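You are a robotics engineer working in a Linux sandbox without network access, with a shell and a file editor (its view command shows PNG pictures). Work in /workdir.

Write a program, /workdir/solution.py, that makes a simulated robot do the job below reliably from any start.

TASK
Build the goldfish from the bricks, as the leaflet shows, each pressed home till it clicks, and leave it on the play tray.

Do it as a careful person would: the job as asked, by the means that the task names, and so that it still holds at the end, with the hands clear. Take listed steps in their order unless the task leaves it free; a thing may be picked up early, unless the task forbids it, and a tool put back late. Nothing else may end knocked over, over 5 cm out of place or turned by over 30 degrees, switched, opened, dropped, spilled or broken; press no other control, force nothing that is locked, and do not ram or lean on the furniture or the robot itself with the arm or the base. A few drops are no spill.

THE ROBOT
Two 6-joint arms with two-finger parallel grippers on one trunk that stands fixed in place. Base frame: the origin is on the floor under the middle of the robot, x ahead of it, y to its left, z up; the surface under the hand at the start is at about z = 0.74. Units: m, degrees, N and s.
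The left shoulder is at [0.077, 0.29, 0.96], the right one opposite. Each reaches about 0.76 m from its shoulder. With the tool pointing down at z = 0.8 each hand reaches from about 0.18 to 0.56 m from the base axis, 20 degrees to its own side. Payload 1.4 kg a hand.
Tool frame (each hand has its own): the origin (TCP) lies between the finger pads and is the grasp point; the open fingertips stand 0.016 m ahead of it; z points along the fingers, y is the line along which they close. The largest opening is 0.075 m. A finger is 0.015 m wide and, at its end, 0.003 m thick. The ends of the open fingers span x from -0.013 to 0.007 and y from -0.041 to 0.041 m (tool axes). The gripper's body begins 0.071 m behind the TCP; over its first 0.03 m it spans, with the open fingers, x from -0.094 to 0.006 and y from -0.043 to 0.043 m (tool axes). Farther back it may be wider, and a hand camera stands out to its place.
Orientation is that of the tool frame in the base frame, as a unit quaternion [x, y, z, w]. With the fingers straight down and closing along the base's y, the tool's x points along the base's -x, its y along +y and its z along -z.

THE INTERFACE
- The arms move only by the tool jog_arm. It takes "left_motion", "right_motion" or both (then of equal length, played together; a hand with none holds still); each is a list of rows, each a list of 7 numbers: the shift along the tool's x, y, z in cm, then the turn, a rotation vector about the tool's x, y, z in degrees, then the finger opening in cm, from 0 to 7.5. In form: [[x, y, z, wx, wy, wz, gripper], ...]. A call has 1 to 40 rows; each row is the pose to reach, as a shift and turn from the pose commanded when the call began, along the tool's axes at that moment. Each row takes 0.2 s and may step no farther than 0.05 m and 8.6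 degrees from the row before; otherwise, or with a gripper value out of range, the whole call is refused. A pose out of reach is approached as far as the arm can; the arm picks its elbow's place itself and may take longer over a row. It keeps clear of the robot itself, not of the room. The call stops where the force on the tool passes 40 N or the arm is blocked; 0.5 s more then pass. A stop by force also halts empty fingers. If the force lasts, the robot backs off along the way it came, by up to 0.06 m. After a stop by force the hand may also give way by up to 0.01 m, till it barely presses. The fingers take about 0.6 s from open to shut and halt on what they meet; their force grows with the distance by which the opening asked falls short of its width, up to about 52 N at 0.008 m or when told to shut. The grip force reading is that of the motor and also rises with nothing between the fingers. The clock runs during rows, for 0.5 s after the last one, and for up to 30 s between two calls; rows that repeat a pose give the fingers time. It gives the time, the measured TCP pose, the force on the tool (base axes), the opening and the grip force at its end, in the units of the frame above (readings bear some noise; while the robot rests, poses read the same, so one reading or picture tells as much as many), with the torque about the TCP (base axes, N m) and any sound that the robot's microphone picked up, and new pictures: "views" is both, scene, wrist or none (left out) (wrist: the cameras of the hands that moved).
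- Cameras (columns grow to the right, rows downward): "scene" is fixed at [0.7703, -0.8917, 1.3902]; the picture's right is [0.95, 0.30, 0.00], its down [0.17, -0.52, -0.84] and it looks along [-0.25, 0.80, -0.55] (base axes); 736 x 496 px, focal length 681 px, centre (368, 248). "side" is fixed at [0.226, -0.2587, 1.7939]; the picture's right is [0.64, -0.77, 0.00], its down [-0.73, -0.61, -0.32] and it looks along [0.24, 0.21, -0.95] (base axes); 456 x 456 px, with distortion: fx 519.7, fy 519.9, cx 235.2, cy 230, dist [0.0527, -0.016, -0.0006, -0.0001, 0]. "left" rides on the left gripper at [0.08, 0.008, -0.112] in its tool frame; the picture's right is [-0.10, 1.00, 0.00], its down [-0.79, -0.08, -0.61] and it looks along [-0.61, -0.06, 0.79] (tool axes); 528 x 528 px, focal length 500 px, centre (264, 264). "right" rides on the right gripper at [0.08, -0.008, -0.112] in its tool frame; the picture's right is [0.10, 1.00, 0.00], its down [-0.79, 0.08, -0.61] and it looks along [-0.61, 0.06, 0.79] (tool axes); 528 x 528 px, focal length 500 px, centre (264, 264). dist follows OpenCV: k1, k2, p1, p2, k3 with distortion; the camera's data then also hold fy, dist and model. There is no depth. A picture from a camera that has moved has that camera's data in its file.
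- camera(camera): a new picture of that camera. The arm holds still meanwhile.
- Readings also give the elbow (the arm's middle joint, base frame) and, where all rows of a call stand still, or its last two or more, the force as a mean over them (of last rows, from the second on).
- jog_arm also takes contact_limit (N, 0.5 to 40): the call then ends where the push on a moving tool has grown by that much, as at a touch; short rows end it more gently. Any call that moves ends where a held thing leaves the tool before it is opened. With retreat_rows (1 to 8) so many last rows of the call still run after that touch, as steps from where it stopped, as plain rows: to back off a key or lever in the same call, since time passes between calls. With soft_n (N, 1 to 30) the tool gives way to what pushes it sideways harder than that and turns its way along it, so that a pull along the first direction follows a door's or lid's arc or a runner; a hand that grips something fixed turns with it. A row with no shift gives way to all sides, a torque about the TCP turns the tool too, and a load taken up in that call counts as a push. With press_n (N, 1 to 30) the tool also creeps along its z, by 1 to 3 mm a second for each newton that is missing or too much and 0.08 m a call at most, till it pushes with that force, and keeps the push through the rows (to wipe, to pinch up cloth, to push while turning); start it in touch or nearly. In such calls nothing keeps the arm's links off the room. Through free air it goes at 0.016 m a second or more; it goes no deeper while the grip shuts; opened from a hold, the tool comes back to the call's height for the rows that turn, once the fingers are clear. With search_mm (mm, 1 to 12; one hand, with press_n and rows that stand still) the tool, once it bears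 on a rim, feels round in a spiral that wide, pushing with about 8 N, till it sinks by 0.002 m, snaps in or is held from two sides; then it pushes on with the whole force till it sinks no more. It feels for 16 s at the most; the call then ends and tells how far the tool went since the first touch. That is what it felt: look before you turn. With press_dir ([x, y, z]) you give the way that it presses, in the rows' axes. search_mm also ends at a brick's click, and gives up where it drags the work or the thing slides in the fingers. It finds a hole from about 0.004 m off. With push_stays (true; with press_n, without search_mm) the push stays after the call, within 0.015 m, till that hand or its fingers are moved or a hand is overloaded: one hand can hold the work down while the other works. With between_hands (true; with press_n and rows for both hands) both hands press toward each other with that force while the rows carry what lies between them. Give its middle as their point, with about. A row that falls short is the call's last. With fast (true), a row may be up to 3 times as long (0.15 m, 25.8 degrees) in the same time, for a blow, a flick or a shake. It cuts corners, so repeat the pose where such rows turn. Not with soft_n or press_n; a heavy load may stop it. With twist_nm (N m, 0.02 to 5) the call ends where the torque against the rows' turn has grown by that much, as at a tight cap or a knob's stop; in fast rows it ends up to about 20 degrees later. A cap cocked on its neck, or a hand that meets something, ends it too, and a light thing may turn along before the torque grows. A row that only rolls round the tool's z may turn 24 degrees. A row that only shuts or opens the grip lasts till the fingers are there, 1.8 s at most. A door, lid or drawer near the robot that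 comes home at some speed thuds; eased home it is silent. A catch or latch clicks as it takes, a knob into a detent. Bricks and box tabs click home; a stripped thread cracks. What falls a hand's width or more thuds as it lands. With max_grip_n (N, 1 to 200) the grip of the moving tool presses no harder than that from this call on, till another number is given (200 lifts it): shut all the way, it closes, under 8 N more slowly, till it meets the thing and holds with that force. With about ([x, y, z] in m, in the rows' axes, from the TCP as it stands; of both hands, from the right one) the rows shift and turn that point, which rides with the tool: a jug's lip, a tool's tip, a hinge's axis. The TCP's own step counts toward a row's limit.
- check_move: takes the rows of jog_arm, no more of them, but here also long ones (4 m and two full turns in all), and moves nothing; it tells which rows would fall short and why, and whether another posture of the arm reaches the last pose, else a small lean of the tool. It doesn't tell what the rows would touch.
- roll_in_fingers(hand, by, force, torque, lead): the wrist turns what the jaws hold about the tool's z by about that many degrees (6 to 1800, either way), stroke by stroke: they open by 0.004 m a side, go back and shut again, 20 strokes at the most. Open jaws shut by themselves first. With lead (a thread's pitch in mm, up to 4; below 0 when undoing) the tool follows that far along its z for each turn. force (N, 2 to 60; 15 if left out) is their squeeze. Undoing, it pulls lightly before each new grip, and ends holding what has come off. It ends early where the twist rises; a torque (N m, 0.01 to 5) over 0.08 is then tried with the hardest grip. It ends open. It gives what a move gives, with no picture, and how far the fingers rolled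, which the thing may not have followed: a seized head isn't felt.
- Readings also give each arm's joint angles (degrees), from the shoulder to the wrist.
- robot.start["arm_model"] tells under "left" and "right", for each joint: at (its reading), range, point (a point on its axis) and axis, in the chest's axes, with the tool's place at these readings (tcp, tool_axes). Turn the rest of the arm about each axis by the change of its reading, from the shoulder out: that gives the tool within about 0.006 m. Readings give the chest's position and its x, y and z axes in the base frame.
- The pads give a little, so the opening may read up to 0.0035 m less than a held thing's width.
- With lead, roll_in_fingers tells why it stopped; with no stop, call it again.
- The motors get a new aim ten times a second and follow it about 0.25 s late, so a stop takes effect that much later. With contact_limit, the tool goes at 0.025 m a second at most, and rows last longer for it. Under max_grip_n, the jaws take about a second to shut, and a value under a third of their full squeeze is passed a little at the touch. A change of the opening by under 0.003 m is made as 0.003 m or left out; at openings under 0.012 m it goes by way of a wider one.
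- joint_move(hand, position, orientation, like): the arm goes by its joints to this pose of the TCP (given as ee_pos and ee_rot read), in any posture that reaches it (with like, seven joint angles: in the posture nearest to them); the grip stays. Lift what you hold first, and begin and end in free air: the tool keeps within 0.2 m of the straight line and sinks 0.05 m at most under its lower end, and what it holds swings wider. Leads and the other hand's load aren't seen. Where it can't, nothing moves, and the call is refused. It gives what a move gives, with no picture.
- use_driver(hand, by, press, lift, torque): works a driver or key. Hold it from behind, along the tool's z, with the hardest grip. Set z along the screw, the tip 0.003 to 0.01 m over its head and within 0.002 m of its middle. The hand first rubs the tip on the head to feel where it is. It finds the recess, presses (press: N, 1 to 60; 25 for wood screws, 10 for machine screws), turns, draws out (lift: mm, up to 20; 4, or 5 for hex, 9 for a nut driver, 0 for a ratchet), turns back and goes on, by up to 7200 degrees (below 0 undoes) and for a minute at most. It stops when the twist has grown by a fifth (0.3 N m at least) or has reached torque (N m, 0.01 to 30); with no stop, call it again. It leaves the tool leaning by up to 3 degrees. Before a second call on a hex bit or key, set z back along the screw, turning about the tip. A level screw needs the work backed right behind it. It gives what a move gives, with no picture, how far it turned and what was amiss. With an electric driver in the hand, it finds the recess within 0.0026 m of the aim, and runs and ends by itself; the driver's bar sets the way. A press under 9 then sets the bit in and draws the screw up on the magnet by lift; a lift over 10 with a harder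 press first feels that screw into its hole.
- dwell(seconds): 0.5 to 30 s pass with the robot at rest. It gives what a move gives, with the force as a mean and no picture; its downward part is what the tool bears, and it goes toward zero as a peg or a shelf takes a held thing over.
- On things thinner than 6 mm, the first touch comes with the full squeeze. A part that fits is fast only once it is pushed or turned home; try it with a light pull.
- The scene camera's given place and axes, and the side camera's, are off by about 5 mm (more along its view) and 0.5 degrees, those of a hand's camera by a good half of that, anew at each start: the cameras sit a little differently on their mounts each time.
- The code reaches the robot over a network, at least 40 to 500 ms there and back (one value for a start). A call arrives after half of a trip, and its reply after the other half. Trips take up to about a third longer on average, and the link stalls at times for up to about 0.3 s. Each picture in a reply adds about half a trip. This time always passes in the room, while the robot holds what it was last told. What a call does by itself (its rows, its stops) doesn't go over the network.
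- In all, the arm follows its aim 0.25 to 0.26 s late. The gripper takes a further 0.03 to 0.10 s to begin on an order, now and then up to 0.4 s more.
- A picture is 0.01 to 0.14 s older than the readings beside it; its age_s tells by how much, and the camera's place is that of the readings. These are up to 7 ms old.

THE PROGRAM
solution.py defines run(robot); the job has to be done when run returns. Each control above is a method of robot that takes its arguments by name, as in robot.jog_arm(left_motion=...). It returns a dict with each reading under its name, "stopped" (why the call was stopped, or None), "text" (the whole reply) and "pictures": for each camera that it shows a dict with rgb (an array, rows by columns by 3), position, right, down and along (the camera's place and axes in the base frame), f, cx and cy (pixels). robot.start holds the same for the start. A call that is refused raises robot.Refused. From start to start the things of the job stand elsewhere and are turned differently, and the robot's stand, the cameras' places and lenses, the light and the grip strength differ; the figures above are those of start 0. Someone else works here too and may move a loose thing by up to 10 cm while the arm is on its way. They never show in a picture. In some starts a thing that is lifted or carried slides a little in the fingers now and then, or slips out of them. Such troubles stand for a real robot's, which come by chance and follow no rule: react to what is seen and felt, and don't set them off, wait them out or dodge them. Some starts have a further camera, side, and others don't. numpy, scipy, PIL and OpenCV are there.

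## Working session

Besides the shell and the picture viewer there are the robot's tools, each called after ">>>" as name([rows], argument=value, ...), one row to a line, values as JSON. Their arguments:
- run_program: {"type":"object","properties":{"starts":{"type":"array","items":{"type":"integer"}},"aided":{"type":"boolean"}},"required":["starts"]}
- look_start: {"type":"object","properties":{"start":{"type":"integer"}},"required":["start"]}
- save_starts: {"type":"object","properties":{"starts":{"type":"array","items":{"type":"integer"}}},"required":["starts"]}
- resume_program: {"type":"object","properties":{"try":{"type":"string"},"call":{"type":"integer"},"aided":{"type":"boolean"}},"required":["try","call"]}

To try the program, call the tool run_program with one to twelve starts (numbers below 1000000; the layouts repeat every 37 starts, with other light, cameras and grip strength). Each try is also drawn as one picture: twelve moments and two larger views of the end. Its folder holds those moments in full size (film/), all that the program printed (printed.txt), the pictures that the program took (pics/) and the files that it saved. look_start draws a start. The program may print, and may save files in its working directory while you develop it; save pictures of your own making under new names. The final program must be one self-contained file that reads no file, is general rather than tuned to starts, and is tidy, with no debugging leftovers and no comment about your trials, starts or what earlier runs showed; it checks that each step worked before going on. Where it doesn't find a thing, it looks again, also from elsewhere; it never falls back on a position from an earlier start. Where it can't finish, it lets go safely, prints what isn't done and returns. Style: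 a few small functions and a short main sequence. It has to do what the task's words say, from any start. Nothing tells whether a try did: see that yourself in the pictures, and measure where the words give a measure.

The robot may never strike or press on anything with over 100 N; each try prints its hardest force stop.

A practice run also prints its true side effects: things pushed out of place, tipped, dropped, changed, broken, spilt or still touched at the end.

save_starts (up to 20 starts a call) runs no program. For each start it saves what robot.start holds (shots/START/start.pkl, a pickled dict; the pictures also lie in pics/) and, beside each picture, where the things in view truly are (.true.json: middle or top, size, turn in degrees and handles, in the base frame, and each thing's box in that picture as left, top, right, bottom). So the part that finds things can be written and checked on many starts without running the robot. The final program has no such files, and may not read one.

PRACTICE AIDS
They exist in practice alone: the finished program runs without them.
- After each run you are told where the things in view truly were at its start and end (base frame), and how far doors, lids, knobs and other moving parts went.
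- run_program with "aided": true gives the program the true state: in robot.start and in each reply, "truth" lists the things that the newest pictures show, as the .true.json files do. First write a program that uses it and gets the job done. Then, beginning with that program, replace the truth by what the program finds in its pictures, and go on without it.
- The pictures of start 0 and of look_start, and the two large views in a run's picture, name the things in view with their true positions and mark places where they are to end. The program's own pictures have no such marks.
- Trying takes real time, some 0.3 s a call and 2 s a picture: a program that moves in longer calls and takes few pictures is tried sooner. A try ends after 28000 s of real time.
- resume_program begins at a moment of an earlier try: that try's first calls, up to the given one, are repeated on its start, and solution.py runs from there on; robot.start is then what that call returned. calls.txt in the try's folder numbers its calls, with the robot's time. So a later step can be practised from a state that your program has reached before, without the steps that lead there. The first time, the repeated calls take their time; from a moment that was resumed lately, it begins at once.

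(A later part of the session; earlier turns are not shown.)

```bash
cd /workdir && cat src/d_plan.py src/e_scene.py
```

```text
# ---------------------------------------------------------------- planning grips

TILTS = (-12, -5, 2, 9, 16, 23, 30, 36, 42, 47)
STEEPEST_FIT, LONGEST_LEVER, CLASP = 25, 0.009, 0.035
CAMERA, TRUNK = np.array([0.08, 0, -0.112, 1]), (0.195, 0.22)
TAIL_ROOT, HEAD_ROOT = -0.058, 0.033  # Along the base plate. A hard push beyond them may prise the fish apart.
LIGHT, FIRM, HARD = 14, 22, 29
TIPPING = (62, 70)  # A plate doesn't stay on its edge; let go at these leans, it falls upright.


@cache
def hand_points(shut, wide, grow):
    """Points on the gripper's body, its camera and its fingers as they open from `shut` to `wide`."""
    points = []
    for z in np.r_[16:-14:-3, -14:-60:-7] / 1000:
        flare = np.interp(-z, [-0.016, 0.014, 0.038, 0.056], [-0.0066, -0.032, -0.064, -0.083])
        thick = np.interp(-z, [-0.016, 0.0114, 0.03, 0.056], [0.0026, 0.0075, 0.0147, 0.03])
        points += [(x, side * y, z) for x in np.linspace(flare - grow, 0.006 + grow, 5)
                   for y in np.linspace(shut / 2 - 0.001, wide / 2 + thick + grow, 3) for side in (1, -1)]
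    body = np.mgrid[-0.1:0.014:7j, -0.06:0.06:7j, -0.1:-0.058:2j]
    camera = np.mgrid[0.066:0.112:4j, -0.028:0.028:4j, -0.144:-0.1:4j]
    wrist = np.mgrid[-0.12:0.03:2j, -0.075:0.075:2j, -0.18:0:1j]
    return np.vstack([points, *(grid.reshape(3, -1).T for grid in (body, camera, wrist))])


def clear_of(parts, points, grow=0.0):
    return not any(shape.touches(apply(inv(pose), points), grow) for shape, pose in parts)


def hidden_share(things, shape, pose, cameras):
    """For each camera position, how much of a brick the things hide."""
    spots = apply(pose, shape.middle + shape.extent * list(product((-0.7, 0.7), (-0.7, 0.7), [0.3])))
    return np.mean([np.any([other.hides(apply(inv(place), cameras), apply(inv(place), spot), 0.002)
                            for other, place in things], axis=0) for spot in spots], axis=0)


def hindrance(scene, brick, pose, tools):
    """For each tool pose, the cost of not seeing all of the brick, and of a fingertip that may meet the tray's rim."""
    cameras = (tools @ CAMERA)[..., :3].reshape(-1, 3)
    hidden = hidden_share(scene.things(brick), brick.shape, pose, cameras).reshape(tools.shape[:-2])
    gaps = np.abs(TRAY_HALF - np.abs(apply(inv(scene.tray) @ pose, brick.shape.corners)[:, :2])).min(0)
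    crowded = np.abs(tools[..., :3, 1] @ scene.tray[:3, :2]) @ np.interp(gaps, [0.009, 0.015], [4, 0])
    return 12 * hidden ** 2 + crowded * (tools[..., 2, 3] + FINGERTIP * tools[..., 2, 2] < TRAY_TOP + PLATE)


class Grip:
    """A way to hold something: the tool's pose in the thing's axes, and how awkward that is."""

    def __init__(self, yaw, tilt, tip, width, cost, play=0.007, above=0.0):
        self.yaw, self.tilt, self.width, self.wide = yaw, tilt, width, min(width + 2 * play, WIDEST)
        self.tip = np.array(tip) + 0.006 * abs(np.sin(np.radians(tilt))) * UP
        self.pose = frame(pointing(yaw, tilt), self.tip) @ flat(0, 0, -FINGERTIP)
        self.approach, self.by_stud, self.midway = raised(self.pose, above), above < 0, not above and tip[2] > PLATE
        self.cost = cost + min((tilt - 6) ** 2 / 400, abs(tilt - 6) / 10)

    def wear(self, options):
        """Makes this grip and those like it dearer, so that a fresh try tends to go another way."""
        for grip in [self] + [option for option in options if option.yaw == self.yaw]:
            grip.cost += 0.35


def tabulate(options, pose=np.eye(4)):
    """The tool poses and the costs of these grips on a thing at this pose."""
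    return pose @ np.array([grip.pose for grip in options]), np.array([grip.cost for grip in options])


@cache
def grips(shape):
    """The ways to take an upright brick by its sides; an eye may be taken by its stud, too."""
    found = []
    for yaw in range(0, 360, 30 if shape.form == 'round' else 90):
        length, width = 2 * shape.extent[:2][::-1 if yaw % 180 else 1]
        by_lip = shape.form == 'slope' and yaw % 180
        heights = [0.0012] if shape.height == PLATE or by_lip else [0.007] if shape is EYE else [0.007, 0.011]
        shifts = (0, -0.008, 0.008) if length > 0.04 else (0, -0.002, 0.002) if length < 0.02 else (0,)
        for tilt, height, shift in product(TILTS, heights, shifts):
            tip = turn('z', yaw) @ (shift, 0, height)
            found.append(Grip(yaw, tilt, tip, width, 0.3 * (height > 0.01) + 0.4 * (width > 0.04) + 2 * bool(by_lip)))
        if shape is EYE:
            tip = (shape.height + 0.0002) * UP
            found += [Grip(yaw, tilt, tip, 2 * STUD_RADIUS, 1.5 + abs(tilt) / 10, 0.009, -0.0035)
                      for tilt in TILTS if abs(tilt) < 20]
    return found


def leftover_lean(tilt):
    """How far a brick that is held at this tilt still leans when the hand stands it on the table as best it can."""
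    return tilt - np.clip(tilt, -36, max(TILTS))


@cache
def odd_grips(shape):
    """The ways to take a brick by its sides from any direction, at need only by one end."""
    found = []
    for yaw, tilt in product(range(0, 360, 15 if shape.form == 'round' else 90), range(-175, 180, 8)):
        length, width = 2 * shape.extent[:2][::-1 if yaw % 180 else 1]
        height = PLATE if shape.form == 'slope' and yaw % 180 else shape.height
        way = pointing(yaw, tilt)[:, 2]
        inside = min(length / norm(way[:2]), height / abs(way[2])) / 2
        tips = [((0.012 - inside) * way, 0), ((0.006 - inside) * way, 1.5)] \
            + [((0.005 - length / 2) * unit(way * (1, 1, 0)), 3)] * (shape.form != 'round')
        futile = max(abs(leftover_lean(tilt)) - 35, 0) / 5
        found += [Grip(yaw, tilt, tip + (height / 2 - 0.006 * norm(way[:2])) * UP, width, cost + futile, 0.005)
                  for tip, cost in tips]
    return found


def bearable_push(spot):
    return LIGHT if spot[0] < TAIL_ROOT - 0.001 else HARD if spot[0] < HEAD_ROOT else FIRM


class Step:
    """One brick of the leaflet: the studs that take it, the ways off its neighbours and the grips that fit there."""

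    def __init__(self, shape, place, earlier):
        self.shape, self.place, self.balks = shape, place, 0
        self.near = [(other, inv(place) @ pose) for other, pose in alone(BASE) + earlier]
        studs = np.vstack([apply(pose, np.insert(other.studs, 2, other.height, 1)) for other, pose in self.near])
        self.studs = studs[(np.abs(studs) < (*shape.extent[:2], 0.001)).all(1)]
        overhang = max(TAIL_ROOT - apply(place, self.studs.mean(0))[0], 0)
        self.centre = self.studs.mean(0) + overhang * place[0, :3]
        top = (*self.centre[:2].clip(shape.studs.min(0), shape.studs.max(0)), shape.height + STUD_HEIGHT + 0.001)
        top, foot, side = apply(place, np.array([top, (shape.extent[0], 0, PLATE + 0.009), (-PITCH / 4, 0, PLATE)]))
        self.presses = [(top, 0.0, bearable_push(top))]
        if shape.form == 'slope':
            self.presses.append((foot, 0.0, FIRM) if overhang else (side, CLASP, HARD))
        flanks = shape.edges[:, :3] * (1, 1, 0) + PLATE / 2 * UP
        ways = np.array([(1, 0, 0), (-1, 0, 0), (0, 1, 0), (0, -1, 0)])
        self.leans = [lean for lean in 0.3 * np.ptp(self.studs, axis=0) * ways
                      if norm(lean) > 0.001 and bearable_push(apply(place, self.centre + lean)) == HARD]
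        level = [(other, pose) for other, pose in self.near if abs(pose[2, 3]) < 0.001]
        self.ways = ways[[not clear_of(level, flanks - 0.002 * way) for way in ways]]
        self.grips = [grip for grip in grips(shape) if grip.tilt < STEEPEST_FIT
                      and self.lever(grip) < LONGEST_LEVER and self.allows(grip, 0.001)]
        self.tools = np.array([grip.pose for grip in self.grips])
        self.drawbacks = np.array([60 * self.lever(grip) + self.tightness(grip) for grip in self.grips])

    def costs(self):
        return self.drawbacks + [grip.cost for grip in self.grips]

    def lever(self, grip):
        return norm((grip.tip - self.centre)[:2])

    def tightness(self, grip):
        return sum(cost for margin, cost in ((0.002, 2), (0.003, 0.7)) if grip.midway and not self.allows(grip, margin))

    def allows(self, grip, margin):
        """A grip midway up a brick needs its margin downward as well."""
        return self.suits(raised(grip.pose, -margin * grip.midway), grip.width, margin)

    def suits(self, tool, width, margin=0.0):
        """Whether the hand, at this pose in the brick's axes, keeps off what is built already."""
        return clear_of(self.near, apply(tool, hand_points(width, width + 0.004, margin)))


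def strain(arm, tools):
    """How awkward it is for an arm to work at each tool pose and a little above it; infinite if it can't."""
    tools = arm.as_read(tools)
    spare = np.minimum(leeway(arm.hand, tools), leeway(arm.hand, raised(tools, 0.025)) + 0.3)
    spare *= (np.abs(tools @ CAMERA)[..., :2] > TRUNK).any(-1)
    return np.interp(spare, [0.45, 1, 1.6], [7, 1, 0], left=np.inf)


def cheapest(costs):
    """The indices of the finite costs, the lowest first."""
    order = np.argsort(costs, axis=None)[:np.isfinite(costs).sum()]
    return zip(*np.unravel_index(order, np.shape(costs)))


def seat_costs(arm, step, base):
    """By grip, the cost of fitting a brick. Into a corner it has to be drawn along the plane of the arm."""
    seat = base @ step.place
    slants = step.ways @ seat[:3, :3].T @ arm.swing(seat)[:, 0]
    crosswise = min(slants.max(initial=0), -slants.min(initial=0))
    askew = inverse(arm.hand, seat @ step.tools)[:, 4]
    return strain(arm, seat @ step.tools) + step.costs() + 15 * crosswise + (askew / 20) ** 2


def direct_costs(scene, step, pose):
    """By arm, spin and grip: the cost of taking a brick from `pose` to its seat without changing the grip."""
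    sources = spins(step.shape, pose)[:, None] @ step.tools
    seats = np.array([seat_costs(arm, step, scene.base) for arm in scene.arms])
    seats[seats > seats.min() + max(3.5, 2.5 * step.balks)] = np.inf
    fussy = 6 * np.array([grip.by_stud for grip in step.grips])  # These close best across the plane of the arm.
    return np.array([strain(arm, sources) + seat + fussy * np.abs(sources[..., :3, 1] @ arm.swing(pose)[:, 0])
                     for arm, seat in zip(scene.arms, seats)])


def direct_route(scene, step, brick, pose):
    """Arm, grip and source pose for fitting the brick in one go if it lay at `pose`, or None."""
    extra = hindrance(scene, brick, pose, spins(step.shape, pose)[:, None] @ step.tools)
    for hand, spin, number in cheapest(direct_costs(scene, step, pose) + np.where(extra < 5, extra, np.inf)):
        grip, source = step.grips[number], spins(step.shape, pose)[spin]
        if scene.room_for(grip, source, brick) and scene.room_for(grip, scene.base @ step.place, brick, model=False):
            return scene.arms[hand], grip, source
    return None


def ferry_route(scene, brick, options, target):
    """Arm, grip and source pose for moving a loose brick to the target with a clear view of that, or None."""
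    tools, costs = tabulate(options)
    sources, blind = spins(brick.shape, brick.pose), hindrance(scene, brick, target, target @ tools) > 0
    costs = np.where(blind, np.inf, costs) + hindrance(scene, brick, brick.pose, sources[:, None] @ tools)
    costs = [strain(arm, sources[:, None] @ tools) + strain(arm, target @ tools) + costs for arm in scene.arms]
    for hand, spin, number in cheapest(np.array(costs)):
        if scene.room_for(options[number], sources[spin], brick) and scene.room_for(options[number], target, brick):
            return scene.arms[hand], options[number], sources[spin]
    return None


def detour(scene, step, brick):
    """A route to a free spot from which the brick can be fitted in one go, and the pose for it there, if any."""
    stops, cramped = scene.free_places(brick, yaw_of(scene.base) + np.arange(0, brick.shape.period, 30))
    options = [grip for grip in grips(brick.shape) if norm(grip.tip[:2]) < 0.001 and not grip.by_stud]
    tools, costs = tabulate(options)
    sources = spins(brick.shape, brick.pose)[:, None] @ tools
    extra = hindrance(scene, brick, brick.pose, sources)
    fetch = [(strain(arm, sources) + extra).min(0) + costs for arm in scene.arms]
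    totals = [min((cost + strain(arm, stop @ tools)).min() for arm, cost in zip(scene.arms, fetch))
              + direct_costs(scene, step, stop).min() + norm((stop - brick.pose)[:2, 3]) for stop in stops]
    for number, in cheapest(totals + cramped):
        route = ferry_route(scene, brick, options, stops[number])
        if route and direct_route(scene, step, brick, stops[number]):
            return route, stops[number]
    return None, None


def rescue_route(scene, brick):
    """Arm, grip and source pose for picking up a brick that lies awkwardly, from near its top if possible, or None."""
    options = odd_grips(brick.shape)
    tools, costs = tabulate(options, brick.pose)
    slant = np.interp(np.degrees(np.arccos(-tools[:, 2, 2].clip(-1, 1))), [42, 50], [0, 2], right=np.inf)
    costs += slant + hindrance(scene, brick, brick.pose, tools)
    for hand, number in cheapest(np.array([strain(arm, tools) + costs for arm in scene.arms])):
        if scene.room_for(options[number], brick.pose, brick):
            return scene.arms[hand], options[number], brick.pose
    return None


def leaning(load, angle):
    """A held brick's pose over the table when it leans between the fingers, with the hand off the table."""
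    tool = inv(load.pose)
    lean = frame(tool[:3, :3] @ turn('y', angle) @ tool[:3, :3].T)
    points = np.vstack([load.shape.edges[:, :3], apply(tool, hand_points(0.0, 0.0, 0.0))])
    return flat(*-apply(lean, load.shape.middle)[:2], -apply(lean, points)[:, 2].min()) @ lean


def parking_place(scene, arm):
    """A free pose on the tray at which the arm can set its brick down, and take it anew if it isn't upright yet."""
    load, tool, here = arm.load, inv(arm.load.pose), arm.tool()[:3, 3]
    places, cramped = scene.free_places(load, range(0, 360, 15))
    far = 4 * norm(places[:, :3, 3] - here, axis=1) + 12 * norm(places[:, :3, 3] - ROOT[arm.hand], axis=1)
    for most in TIPPING * (load.shape.height == PLATE) + (180,):
        lean = np.clip(leftover_lean(np.degrees(np.arctan2(-tool[2, 0], -tool[2, 2]))), -most, most)
        stops, anew = places @ leaning(load, lean), tool @ frame(turn('y', np.clip(lean, -76, 76)))
        points = np.vstack([apply(pose, hand_points(arm.width(), arm.width() + 0.014, 0.002)) for pose in (tool, anew)])
        for number, in cheapest(np.maximum(strain(arm, stops @ tool), strain(arm, stops @ anew)) + far + cramped):
            if scene.clear(apply(stops[number], points) + 0.004 * UP):
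                return stops[number]
    raise Trouble(f"there is no room to set the {load.shape.name} down")


def tamping_route(scene, spot, width):
    """Arm and grip for pressing the model down at a spot, by fingertips or by its sides; None if it is covered."""
    options = [Grip(yaw, tilt, spot, width, 0, *((0.007, 0.0) if width else (0.0023, 0.005)))
               for yaw in range(0, 360, 180 if width else 30) for tilt in TILTS[1:6]]
    tools, costs = tabulate(options)
    for hand, number in cheapest(np.array([strain(arm, scene.base @ tools) + costs
                                           + 3 * norm((arm.tool() - scene.base)[:3, 3]) for arm in scene.arms])):
        if scene.room_for(options[number], scene.base):
            return scene.arms[hand], options[number]
    return None


@cache
def plate_grips(built):
    """The ways to take the base plate by a short run of its studs, or by the fish if so many bricks are built in."""
    found = [Grip(yaw, tilt, place[:3, 3] + (shift, 0, 0.009), CLASP, 2 - 15 * place[2, 3])
             for (shape, place), yaw, tilt, shift in product(LEAFLET[4:built], (0, 180), TILTS, (-0.008, 0, 0.008))
             if shape.form == 'box' and shape.height > PLATE and len(shape.studs) > 2]
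    for yaw, tilt, (x, y) in product(range(0, 360, 90), TILTS[1:7], BASE.studs):
        if (np.abs((x, y)) + np.abs(turn('z', yaw)[:2, 1]) * PITCH < BASE.extent[:2]).all():
            tip = np.array([x, y, PLATE + 0.0004]) + turn('z', yaw) @ (0.004 * np.clip(tilt / 20, -1, 1), 0, 0)
            found.append(Grip(yaw, tilt, tip, 2 * (PITCH + STUD_RADIUS), 15 * np.hypot(x, y) + abs(tilt) / 15, 0.002))
    return found


def plate_route(scene, target):
    """Arm and grip for sliding the base plate to the target, or None."""
    options = plate_grips(len(scene.built) - 1)
    tools, costs = tabulate(options)
    bricks = [(shape, pose) for shape, pose in scene.things() if shape is not BASE]
    for hand, number in cheapest(np.array([strain(arm, scene.base @ tools) + strain(arm, target @ tools) + costs
                                           for arm in scene.arms])):
        grip = options[number]
        if clear_of(bricks, apply(scene.base @ grip.pose, hand_points(grip.width, grip.wide, 0.004))) \
                and scene.room_for(grip, target, model=False):
            return scene.arms[hand], grip
    return None


def workload(scene, steps):
    """A function that tells how much work the steps would be with the base plate at a given pose."""
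    lying = [[brick.pose for brick in scene.loose if brick.shape is step.shape] for step in steps]
    fetch = [[np.min([strain(arm, spins(step.shape, pose)[:, None] @ step.tools).min(0) for pose in poses]
                     + [np.full(len(step.grips), 2.5)], axis=0) + step.costs() for step, poses in zip(steps, lying)]
             for arm in scene.arms]
    tools = np.vstack([step.place @ step.tools for step in steps])
    firsts = np.cumsum([0] + [len(step.grips) for step in steps[:-1]])

    def work(base):
        costs = np.minimum(*(np.hstack(cost) + strain(arm, base @ tools) for arm, cost in zip(scene.arms, fetch)))
        return np.minimum.reduceat(costs, firsts).clip(None, 40).sum()
    return work


# ---------------------------------------------------------------- what is where

EASEL_LEAN = np.tan(np.radians(27))


class Scene:
    """The arms, the tray, the base plate with what is built on it, and the loose bricks."""

    def __init__(self, arms, tray, base):
        self.arms, self.tray, self.base = arms, tray, base
        self.built, self.loose, self.shunned, self.merit = alone(BASE), [], [], 0.6

    def merge(self, seen, wanted):
        """Keeps, of the known and the newly seen bricks, the surest ones that the wanted shapes allow."""
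        bricks, self.loose = sorted(self.loose + seen, key=lambda brick: -brick.score), []
        for brick in bricks:
            middle = apply(brick.pose, brick.shape.middle)
            twins = [norm((known.pose - brick.pose)[:3, 3]) for known in self.loose if known.shape is brick.shape]
            if len(twins) < wanted.count(brick.shape) and min(twins, default=1) > 3.3 * brick.shape.extent[0] \
                    and self.within_reach(middle) and clear_of(self.things(), middle[None], 0.002):
                self.loose.append(brick)

    def within_reach(self, point):
        along, beyond, height = apply(inv(self.tray), point)
        half_length, half_width = TRAY_HALF
        return abs(along) < half_length + 0.12 and -half_width - 0.15 < beyond < half_width + 0.01 and height > -0.008

    def things(self, without=None, model=True):
        return [(brick.shape, brick.pose) for brick in self.loose if brick is not without] \
            + [(shape, self.base @ place) for shape, place in self.built if model]

    def clear(self, points, without=None, model=True, grow=0.0):
        """Whether the points keep off the table, the bricks and the leaflet that leans behind the tray."""
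        _, beyond, height = apply(inv(self.tray), points).T
        return height.min() > -0.006 and (beyond - height * EASEL_LEAN).max() < TRAY_HALF[1] + 0.012 \
            and clear_of(self.things(without, model), points, grow)

    def room_for(self, grip, pose, without=None, model=True):
        return self.clear(apply(pose @ grip.pose, hand_points(grip.width, grip.wide, 0.002)), without, model)

    def unhidden(self, points, cameras):
        """By camera position and point, whether the line of sight misses what is built."""
        seen = np.ones((len(cameras), len(points)), bool)
        for shape, place in self.built[1:]:
            spots, eyes = (apply(inv(self.base @ place), positions) for positions in (points, cameras))
            for number in np.flatnonzero(norm(spots, axis=1) < 0.14):
                seen[:, number] &= ~shape.hides(eyes, spots[number], 0.004)
        return seen

    def on_tray(self, points, margin):
        return (np.abs(apply(inv(self.tray), points)[:, :2]) < TRAY_HALF - margin).all()

    def free_places(self, brick, yaws):
        """Poses on the tray where the brick could lie, turned any way, and a cost for those that are cramped."""
        radius, things = norm(brick.shape.extent[:2]), self.things(brick)
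        ends = TRAY_HALF - radius - 0.022
        spots = apply(self.tray, np.mgrid[-1:1:25j, -1:1:9j, 0:1].reshape(3, -1).T * (*ends, 0))
        disc = np.vstack([circle(0, 0, 0.003, share * radius + 0.008, 16)[:, :3] for share in (0, 0.5, 1)])
        spots = [spot for spot in spots
                 if clear_of(things, spot + disc, 0.003) and all(norm(spot - other) > 0.05 for other in self.shunned)]
        poses = np.reshape([flat(*spot[:2], TRAY_TOP, yaw) for spot in spots for yaw in yaws], (-1, 4, 4))
        return poses, np.repeat([not clear_of(things, spot + disc, 0.013) for spot in spots], len(yaws))

    def plate_places(self, needed):
        """Poses to which the base plate can slide straight over the tray, with the model off the needed points."""
        rim = BASE.edges[BASE.edges[:, 2] == 0][::4, :3] + 0.003 * UP
        loose = self.things(model=False)
        for along, across, yaw in product(np.arange(-9, 10) * 0.02, np.arange(-12, 13) * 0.012, range(-30, 31, 10)):
            shift = self.tray[:3, :2] @ (along, across)
            way = [flat(*self.base[:3, 3] + share * shift, yaw_of(self.base) + share * yaw)
                   for share in (1, 0.75, 0.5, 0.25)[:3 + (norm(shift) > 0.12)]]
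            if self.on_tray(apply(way[0], BASE.corners), 0.018) \
                    and clear_of(self.built, apply(inv(way[0]), needed), 0.012) \
                    and clear_of(loose, np.vstack([apply(pose, rim) for pose in way]), 0.016):
                yield way[0]
```

```bash
cd /workdir && cat src/f_job.py src/g_handle.py
```

```text
# ---------------------------------------------------------------- moving about and looking around

SURE, SIGHT = 0.42, 0.54


class Job:
    """The robot's two arms, of which one works at a time, and what they know of the table."""

    def __init__(self, robot):
        self.robot, self.arms = robot, [Arm(robot, hand) for hand in HANDS]
        self.steps = [Step(*part, LEAFLET[:number]) for number, part in enumerate(LEAFLET)]
        self.scene, self.arm, self.chance = None, self.arms[0], np.random.default_rng(0)
        self.ready, self.excused, self.spot = False, 0, np.zeros(3)

    def done(self):
        return self.steps[:len(self.scene.built) - 1 if self.scene else 0]

    def left_to_do(self):
        return self.steps[len(self.done()):]

    def wanted(self):
        return [step.shape for step in self.left_to_do()]

    def unclicked(self):
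        """How many of the bricks that are built in weren't heard to click, or have popped loose since."""
        return len(self.done()) - sum(arm.clicks for arm in self.arms)

    def awaits_click(self):
        return self.unclicked() > self.excused

    def next_step(self):
        """The leaflet leaves the order of the eyes free, so the one that is easier to fit last goes last."""
        number, earlier = len(self.done()), self.scene.built[1:]
        if self.wanted()[:2] == [EYE, EYE]:
            pairs = [(Step(*a, earlier), Step(*b, earlier + [a])) for a, b in permutations(LEAFLET[number:number + 2])]
            self.steps[number:number + 2] = min(pairs, key=lambda pair: min(
                seat_costs(arm, pair[1], self.scene.base).min() for arm in self.arms))
        return self.steps[number]

    def use(self, arm):
        """Changes to this arm. A stop of the other one may have shifted its commanded pose meanwhile."""
        if arm is not self.arm:
            travel(self.scene, self.arm, resting(self.arm.hand), look=False)
            self.arm, arm.adrift = arm, True
        return arm

    def overview(self):
        return View(self.robot.camera(camera='scene')['pictures']['scene'])


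def resting(hand, aside=50):
    bearing = aside if hand == 'left' else -aside
    return frame(pointing(bearing, 0), ROOT[hand] + turn('z', bearing) @ (0.23, 0, 0))


def travel(scene, arm, goal, opening=None, look=True):
    """Takes the hand up, across and down to the goal, no higher than what stands in the way demands."""
    if arm.adrift:
        arm.reset()
    start, points = arm.tool(), hand_points(0.0, WIDEST, 0.0)
    if arm.load:
        points = np.vstack([points, apply(arm.load.pose, arm.load.shape.edges[::3, :3])])
    for level in np.arange(min(start[2, 3], goal[2, 3]), 1.0, 0.012).tolist() + [1.0]:
        way = [arm.joints_for(raised(pose, max(level - pose[2, 3], 0))) for pose in (start, goal)]
        if all(scene.clear(apply(arm.tool(joints), points), grow=0.011) for joints in between(arm.hand, *way, 0.014)):
            break
    path = [joints for joints, pose in zip(way, (start, goal)) if level > pose[2, 3] + 0.002]
    arm.glide(path + [arm.joints_for(goal)], opening, look)
    short = untwist(inv(forward(arm.hand, arm.command)) @ arm.reading())
    if norm(short[:3]) > 0.025 or norm(short[3:]) > 0.1:
        arm.adrift = True
        raise Trouble(f"the {arm.hand} arm didn't get where it was sent")


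@cache
def lookouts(hand):
    """Tool poses well above the bricks from which the hand's camera sees the table."""
    grid = product(range(-60, 61, 12), (0.16, 0.22, 0.28, 0.34, 0.4, 0.46), (-0.065, -0.015), range(-60, 61, 30),
                   (-15, 0, 15, 30))
    poses = np.array([frame(pointing(bearing + aside, tilt), ROOT[hand] + turn('z', bearing) @ (out, 0, height))
                      for bearing, out, height, aside, tilt in grid])
    return poses[(leeway(hand, poses) > 0.8) & (inverse(hand, poses)[:, 1] > -10)]


def overlook(job, points, weights, arms):
    """The view from a lookout, seldom the same, that shows much of the weighted points; also how well it shows each."""
    options = []
    for arm in arms:
        poses = lookouts(arm.hand)
        blank, into = View(job.robot.start['pictures'][arm.hand]), inv(poses @ arm.mount)
        blank.cover_hand(arm.mount, arm.width() if arm.load else WIDEST)
        local = points @ into[:, :3, :3].transpose(0, 2, 1) + into[:, None, :3, 3]
        window = cv2.distanceTransform(blank.free, cv2.DIST_L2, 3)
        margin = sample(window, blank.pixels(local)) * local[..., 2] / blank.focal
        shown = np.interp(margin, [0.006, 0.028], [0, 1]) * np.interp(norm(local, axis=2), [0.34, SIGHT], [1, 0])
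        shown *= job.scene.unhidden(points, (poses @ CAMERA)[:, :3])
        worth = shown @ weights * job.chance.uniform(0.85, 1, len(poses)) * (1 if arm is job.arm else 0.7)
        best = next(number for number in np.argsort(-worth)
                    if job.scene.clear(apply(raised(poses[number], -0.03), hand_points(0.0, WIDEST, 0.0))))
        options.append((worth[best], arm, poses[best], shown[best]))
    _, arm, pose, shown = max(options, key=lambda option: option[0])
    travel(job.scene, job.use(arm), pose, None if arm.load else WIDEST)
    return arm.view(), shown


def locate_model(job, arm):
    """Finds the base plate with this arm's camera, helped by the fixed one, and levels the arm on it."""
    scene = job.scene
    for _ in range(5):
        studs = apply(scene.base, np.insert(BASE.studs, 2, PLATE, 1))
        view, _ = overlook(job, studs, np.ones(len(studs)), [arm])
        pose, merit = find_model(view, scene.tray, scene.built, scene.base, arm.carried())
        if merit > SURE and lean_of(pose) < 10:
            unmoved = not job.ready and abs(yaw_of(inv(scene.base) @ pose)) < 7
            scene.base = arm.level(pose, yaw_of(scene.base) if unmoved else None)
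            return scene.base
        view = job.overview()
        pose, merit = find_model(view, scene.tray, scene.built, scene.base)
        scene.base = view.grounded(pose) if merit > 0.25 else scene.base
    raise Trouble("the base plate isn't to be seen")


def missing(job, least):
    """The shapes of which too few loose bricks are known with at least this score."""
    sure = [brick.shape for brick in job.scene.loose if brick.score > least]
    return [shape for shape in dict.fromkeys(job.wanted()) if sure.count(shape) < job.wanted().count(shape)]


def note_bricks(job, view):
    """Adds the loose bricks that a picture shows upright on the table, and near enough to tell where they are."""
    scene, masks = job.scene, colour_masks(view, job.scene.tray)
    for shape, place in scene.built[1:]:
        masks[shape.colour] &= 1 - silhouette(view, apply(scene.base @ place, shape.edges[:, :3]), 10)
    seen = [Brick(brick.shape, on_table(brick.pose), brick.score) for colour, mask in masks.items()
            for brick in detect(view, mask, [shape for shape in dict.fromkeys(job.wanted()) if shape.colour == colour])]
    scene.merge([brick for brick in seen if norm((brick.pose - view.pose)[:3, 3]) < SIGHT
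                 and clear_of([(BASE, scene.base)], brick.pose[None, :3, 3], 0.004)], job.wanted())


def note_stray(job, view, shape):
    """Looks in a picture for a brick that may have fallen over or onto something."""
    scene, masks = job.scene, colour_masks(view, job.scene.tray)
    base, merit = fit_model(view, masks, scene.built, scene.base)
    things = [(other, (base if merit > SURE else scene.base) @ place) for other, place in scene.built] \
        + [(brick.shape, fit(view, alone(brick.shape), brick.pose, HELD, reach=20)[0])
           for brick in scene.loose if brick.score > 0.7 or brick.shape is not shape]
    scene.merge(list(detect_stray(view, masks[shape.colour], shape, things)), job.wanted())


def survey(job, near=(), stray=None):
    """Looks over the tray and around it, first near the given points, until all bricks or the stray one are found."""
    grid = np.mgrid[-0.42:0.42:29j, -0.27:0.12:14j, 0:1].reshape(3, -1).T
    points, weights = apply(job.scene.tray, grid), np.where((np.abs(grid[:, :2]) < TRAY_HALF).all(1), 1, 0.04)
    if near:
        weights = np.sqrt(weights) * sum(np.exp(-norm((points - spot)[:, :2], axis=1) / 0.05) for spot in near)
    for count in range(14):
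        view, shown = overlook(job, points, weights, job.arms)
        weights *= 1 - 0.85 * shown
        note_bricks(job, view)
        if stray in missing(job, 0.7):
            note_stray(job, view, stray)
        if not any(stray in (shape, None) for shape in missing(job, 0.7 - 0.012 * count)):
            return


def find_work(job):
    """The tray and the base plate as the fixed camera shows them; if it doesn't, the arms turn out of its way."""
    view = View(job.robot.start['pictures']['scene'])
    for aside, least in ((50, 1), (100, 1), (25, 0.9), (75, 0.8), (50, 0.7)):
        tray, clear = find_tray(view)
        base, merit = find_model(view, tray, alone(BASE), tray)
        if min(clear / 0.48, merit / 0.28) > least:
            return tray, view.grounded(base)
        for arm in job.arms:
            arm.glide([arm.joints_for(resting(arm.hand, aside))])
        view = job.overview()
    raise Trouble("the tray with the base plate isn't to be seen")


def prepare(job):
    """Finds the cameras' places on the hands, the tray and the base plate, and makes both arms agree on that."""
    for arm in job.arms:
        first = calibrate(View(job.robot.start['pictures'][arm.hand]), Arm(job.robot, arm.hand).reading(), WIDEST)
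        arm.reset()
        arm.glide([arm.joints_for(resting(arm.hand))], WIDEST, look=True)
        second = calibrate(View(arm.reply['pictures'][arm.hand]), arm.reading(), arm.width())
        arm.mount = max(first, second, key=merit_of)[0]
    scene = job.scene = Scene(job.arms, *find_work(job))
    fixed, left, right = [scene.base[:3, 3]] + [locate_model(job, arm)[:3, 3] for arm in job.arms]
    apart, shift = ((gap if norm(gap) < 0.04 else 0 * gap) for gap in (right - left, left - fixed))
    job.arms[0].offset += apart / 2
    job.arms[1].offset -= apart / 2
    scene.base, scene.tray = frame(pos=-apart / 2) @ scene.base, frame(pos=shift + apart / 2) @ scene.tray
    job.ready = True


# ---------------------------------------------------------------- taking and putting down

def see_brick(scene, view, brick, pose, wide):
    """Where a loose brick lies that is expected near a pose, in plain view or partly behind other things."""
    shape, masks, things = brick.shape, colour_masks(view, scene.tray), scene.things(brick)
    around = [(other, frame(pos=(pose - brick.pose)[:3, 3]) @ place) for other, place in things]
    doubt, reach = (LOOSE, 90) if brick.astray() else (LYING, 55)
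    for others in ([], around):
        if wide:
            seen, merit = fit_brick(view, shape, pose, doubt, others, reach=reach, yaws=range(-8, 9, 4), depths=DEPTHS)
        else:
            seen, merit = fit(view, alone(shape), pose, doubt, others, reach=20)
        least = 0.36 if likeness(view, masks, alone(shape), seen, others) > 0 else 1 if others else SURE
        if merit > least and clear_of(things, apply(seen, shape.middle[None])):
            return seen
    if not wide and hidden_share(around, shape, pose, view.pose[None, :3, 3]) > 0.4:
        return pose
    raise Trouble(f"the {shape.name} isn't where it was")


def see_load(arm, view, others=()):
    """Measures how the held brick sits in the fingers; it may have slid or turned there."""
    load, parts = arm.load, alone(arm.load.shape)
    pose, merit = fit(view, parts, arm.tool() @ load.pose, HELD, others, reach=12)
    if merit < 0.85 * load.score:
        guesses = [arm.tool() @ frame(turn('y', angle)) @ load.pose for angle in range(-24, 25, 8)]
        hits = [(pose, merit)] + [fit(view, parts, guess, LOOSE, others, 35, depths=DEPTHS) for guess in guesses]
        pose, merit = fit_brick(view, load.shape, max(hits, key=merit_of)[0], HELD, others)
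    if merit < 0.3 or arm.width() < 0.004:
        raise Trouble(f"the {load.shape.name} isn't seen in the fingers")
    load.pose, load.score = inv(arm.tool()) @ pose, merit
    return pose


def follow_load(arm, view, others):
    """Like `see_load`; but the distance from the camera, which is hard to see, changes only as far as a slide shows."""
    load, pose = arm.load, arm.tool() @ arm.load.pose
    sight = frame(view.pose[:3, :3], apply(pose, load.shape.height * UP))
    seen, merit = fit(view, [(load.shape, inv(sight) @ pose)], sight, ACROSS_SIGHT, others, reach=8)
    if merit < 0.88 * load.score or norm((seen - sight)[:3, 3]) > 0.0005:
        seen, ray = see_load(arm, view, others) @ inv(pose) @ sight, unit((sight - view.pose)[:3, 3])
        moved = (seen - sight)[:3, 3]
        limit = 2 * norm(np.cross(moved, ray))
        seen[:3, 3] += ray * (np.clip(moved @ ray, -limit, limit) - moved @ ray)
    load.pose, load.score = inv(arm.tool()) @ seen @ inv(sight) @ pose, max(load.score * 0.97, (merit + load.score) / 2)
    return arm.tool() @ load.pose


def see_model(scene, view, others=(), guesses=()):
    """Where the base plate is: near one of the guesses, near its last pose, or anywhere else in the picture."""
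    pose, merit, masks = None, 0.0, colour_masks(view, scene.tray)
    for guess in [*guesses, scene.base]:
        pose, merit = max((pose, merit), fit_model(view, masks, scene.built, guess, others), key=merit_of)
        if merit > 0.9 * scene.merit:
            break
    else:
        found, better = find_model(view, scene.tray, scene.built, [*guesses, scene.base][0], others)
        pose, merit = (found, better) if better > 1.1 * merit else (pose, merit)
    if merit < SURE and (merit < 0.34 or likeness(view, masks, scene.built, pose, others, fuss=5) <= 0):
        raise Trouble("the base plate isn't where it was")
    scene.merit = merit
    return pose


def straddle(scene, arm, grip, pose, see, good=lambda tool: True):
    """Brings the open fingers round a thing, again if they don't stand well; returns its pose."""
    travel(scene, arm, raised(pose @ grip.approach, 0.04), grip.wide)
    pose, bias = see(arm.view(), pose, True), np.zeros(3)
    for attempt in range(6):
        goal = frame(pos=bias) @ squared(pose) @ grip.approach
        arm.move(*[raised(arm.tool(), 0.025)] * (attempt > 0), raised(goal, 0.022), goal, look=True)
        pose = see(arm.view(), pose, False)
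        miss = (pose @ grip.approach - arm.tool())[:3, 3]
        slack = 0.0015 + 0.0004 * attempt
        if norm(miss[:2]) < 2 * slack and -slack < miss[2] < 0.004 and (good(inv(pose) @ arm.tool()) or attempt > 3):
            return pose
        bias = np.clip(bias + 0.6 * miss, -0.004, 0.004)
    raise Trouble("the fingers didn't get round the brick")


def feel_for_stud(arm):
    """Centres an eye between the fingers, raises them till they can close over its body, and rests them on that."""
    start = arm.tool()
    for rise in (0.008, 0.014):
        if arm.grip(0.013) < 0.0138:
            break
        arm.grip(0.022)
        arm.move(raised(start, rise))
    out, _, up = arm.axes() @ (start - arm.tool())[:3, 3]
    arm.opening = 0.013
    arm.bear(apply(arm.tool(), FINGERTIP * UP), (out, up - 0.002), (0, -1.5))


def take(job, brick, route, good=lambda tool: True):
    """Picks a loose brick up. `good` tells whether a tool pose, in the brick's axes, will do."""
    scene, (arm, grip, source) = job.scene, route
    grip.wear(grips(brick.shape))
    try:
        brick.pose = straddle(scene, job.use(arm), grip, source,
                              lambda view, pose, wide: see_brick(scene, view, brick, pose, wide), good)
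    finally:
        scene.loose.remove(brick)
    if grip.by_stud:
        feel_for_stud(arm)
    if not -0.004 < arm.grip(0) - grip.width < 0.002:
        raise Trouble(f"the {brick.shape.name} wasn't gripped squarely")
    load = arm.load = Brick(brick.shape, inv(grip.pose) if grip.by_stud else inv(arm.tool()) @ brick.pose, 0.55)
    arm.glide([arm.joints_for(raised(arm.tool(), 0.03))], look=True)
    see_load(arm, arm.view())
    if grip.by_stud:
        ray = (load.pose - arm.mount)[:3, 3]
        load.pose[:3, 3] -= ray * ((grip.pose @ load.pose)[2, 3] + 0.0004) / (grip.pose[2, :3] @ ray)
    return arm


def let_go(scene, arm):
    """Opens the fingers as far as there is room and lifts the hand clear."""
    width, tool = arm.width(), arm.tool()
    near = [(shape, pose) for shape, pose in scene.things() if shape is not BASE]
    room = [gap for gap in (0.014, 0.009)
            if clear_of(near, apply(tool, hand_points(width + 0.005, width + gap, 0.0)))]
    arm.load = None
    arm.grip(width + max(room + [0.005]))
    arm.move(raised(arm.tool(), 0.035), look=True)


def looks_taken(scene, arm, pose):
    """Whether a brick's colour shows where the held brick is to stand."""
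    view, (shape, held) = arm.view(), arm.carried()[0]
    masks, place = colour_masks(view, scene.tray), silhouette(view, apply(pose, shape.corners * (1, 1, 0)), 8)
    place = place > silhouette(view, apply(held, shape.edges[:, :3]), 6)
    return sum(masks[colour][place].sum() for colour in HUES) > 600


def put_down(scene, arm, pose):
    """Sets the held brick down on the tray at this pose."""
    travel(scene, arm, raised(pose @ inv(arm.load.pose), 0.03))
    with suppress(Trouble):
        see_load(arm, arm.view())
    if lean_of(pose) < 5 and len(scene.shunned) < 5 and looks_taken(scene, arm, pose):
        scene.shunned.append(pose[:3, 3])
        raise Trouble(f"something lies where the {arm.load.shape.name} was to be set down")
    arm.move(raised(pose @ inv(arm.load.pose), -0.004))
    brick = Brick(*arm.carried()[0])
    let_go(scene, arm)
    leant = lean_of(brick.pose) > 5
    brick.pose = on_table(see_brick(scene, arm.view(), brick, on_table(brick.pose) if leant else brick.pose, leant))
    scene.loose.append(brick)
    return brick


def reach_model(job, arm, grip):
    """Brings the fingers to a place on the base plate or on what is built."""
    scene = job.scene
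    scene.base = straddle(scene, job.use(arm), grip, scene.base,
                          lambda view, pose, _: see_model(scene, view, guesses=[pose]))


def shift_plate(job, needed=np.empty((0, 3))):
    """Slides the base plate over the tray, off the needed points or to where the arms can work on it much better."""
    scene, work = job.scene, workload(job.scene, job.left_to_do())
    turns = 2 if len(scene.built) == 1 else 1
    scene.base = min(spins(BASE, scene.base)[:turns], key=work)
    now = np.inf if len(needed) else work(scene.base)
    places = sorted(((min(map(work, spins(BASE, pose)[:turns])) + 60 * norm((pose - scene.base)[:2, 3]), pose)
                     for pose in scene.plate_places(needed)), key=lambda place: place[0])
    for cost, target in places[:30]:
        route = cost < now - 4 - len(job.done()) / 2 and plate_route(scene, target)
        if route:
            break
    else:
        return
    arm, grip = route
    grip.wear(plate_grips(len(job.done())))
    reach_model(job, arm, grip)
    arm.grip(0)
    held = inv(arm.tool()) @ scene.base
    way = [flat(*(scene.base + share * (target - scene.base))[:3, 3],
                yaw_of(scene.base) + share * wrap(yaw_of(target) - yaw_of(scene.base))) for share in (0, 0.5, 1)]
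    arm.move(*[raised(pose, 0.004) @ inv(held) for pose in way], raised(target, -0.003) @ inv(held))
    scene.base = arm.tool() @ held
    arm.grip(grip.wide)
    arm.move(raised(arm.tool(), 0.045), look=True)
    scene.base = min(spins(BASE, see_model(scene, arm.view()))[:turns], key=work)


def make_room(job, brick):
    """Moves away what keeps the hand from a brick; returns a route for picking that up, or None."""
    scene, route = job.scene, rescue_route(Scene(job.arms, job.scene.tray, np.eye(4)), brick)
    if not route:
        return None
    needed = apply(brick.pose @ route[1].pose, hand_points(route[1].width, route[1].wide, 0.002))
    for other in list(scene.loose):
        route = other is not brick and not clear_of([(other.shape, other.pose)], needed) and rescue_route(scene, other)
        if route:
            arm = take(job, other, route)
            put_down(scene, arm, parking_place(scene, arm))
    if not clear_of(scene.built, apply(inv(scene.base), needed)):
        shift_plate(job, needed)
    return rescue_route(scene, brick)
```

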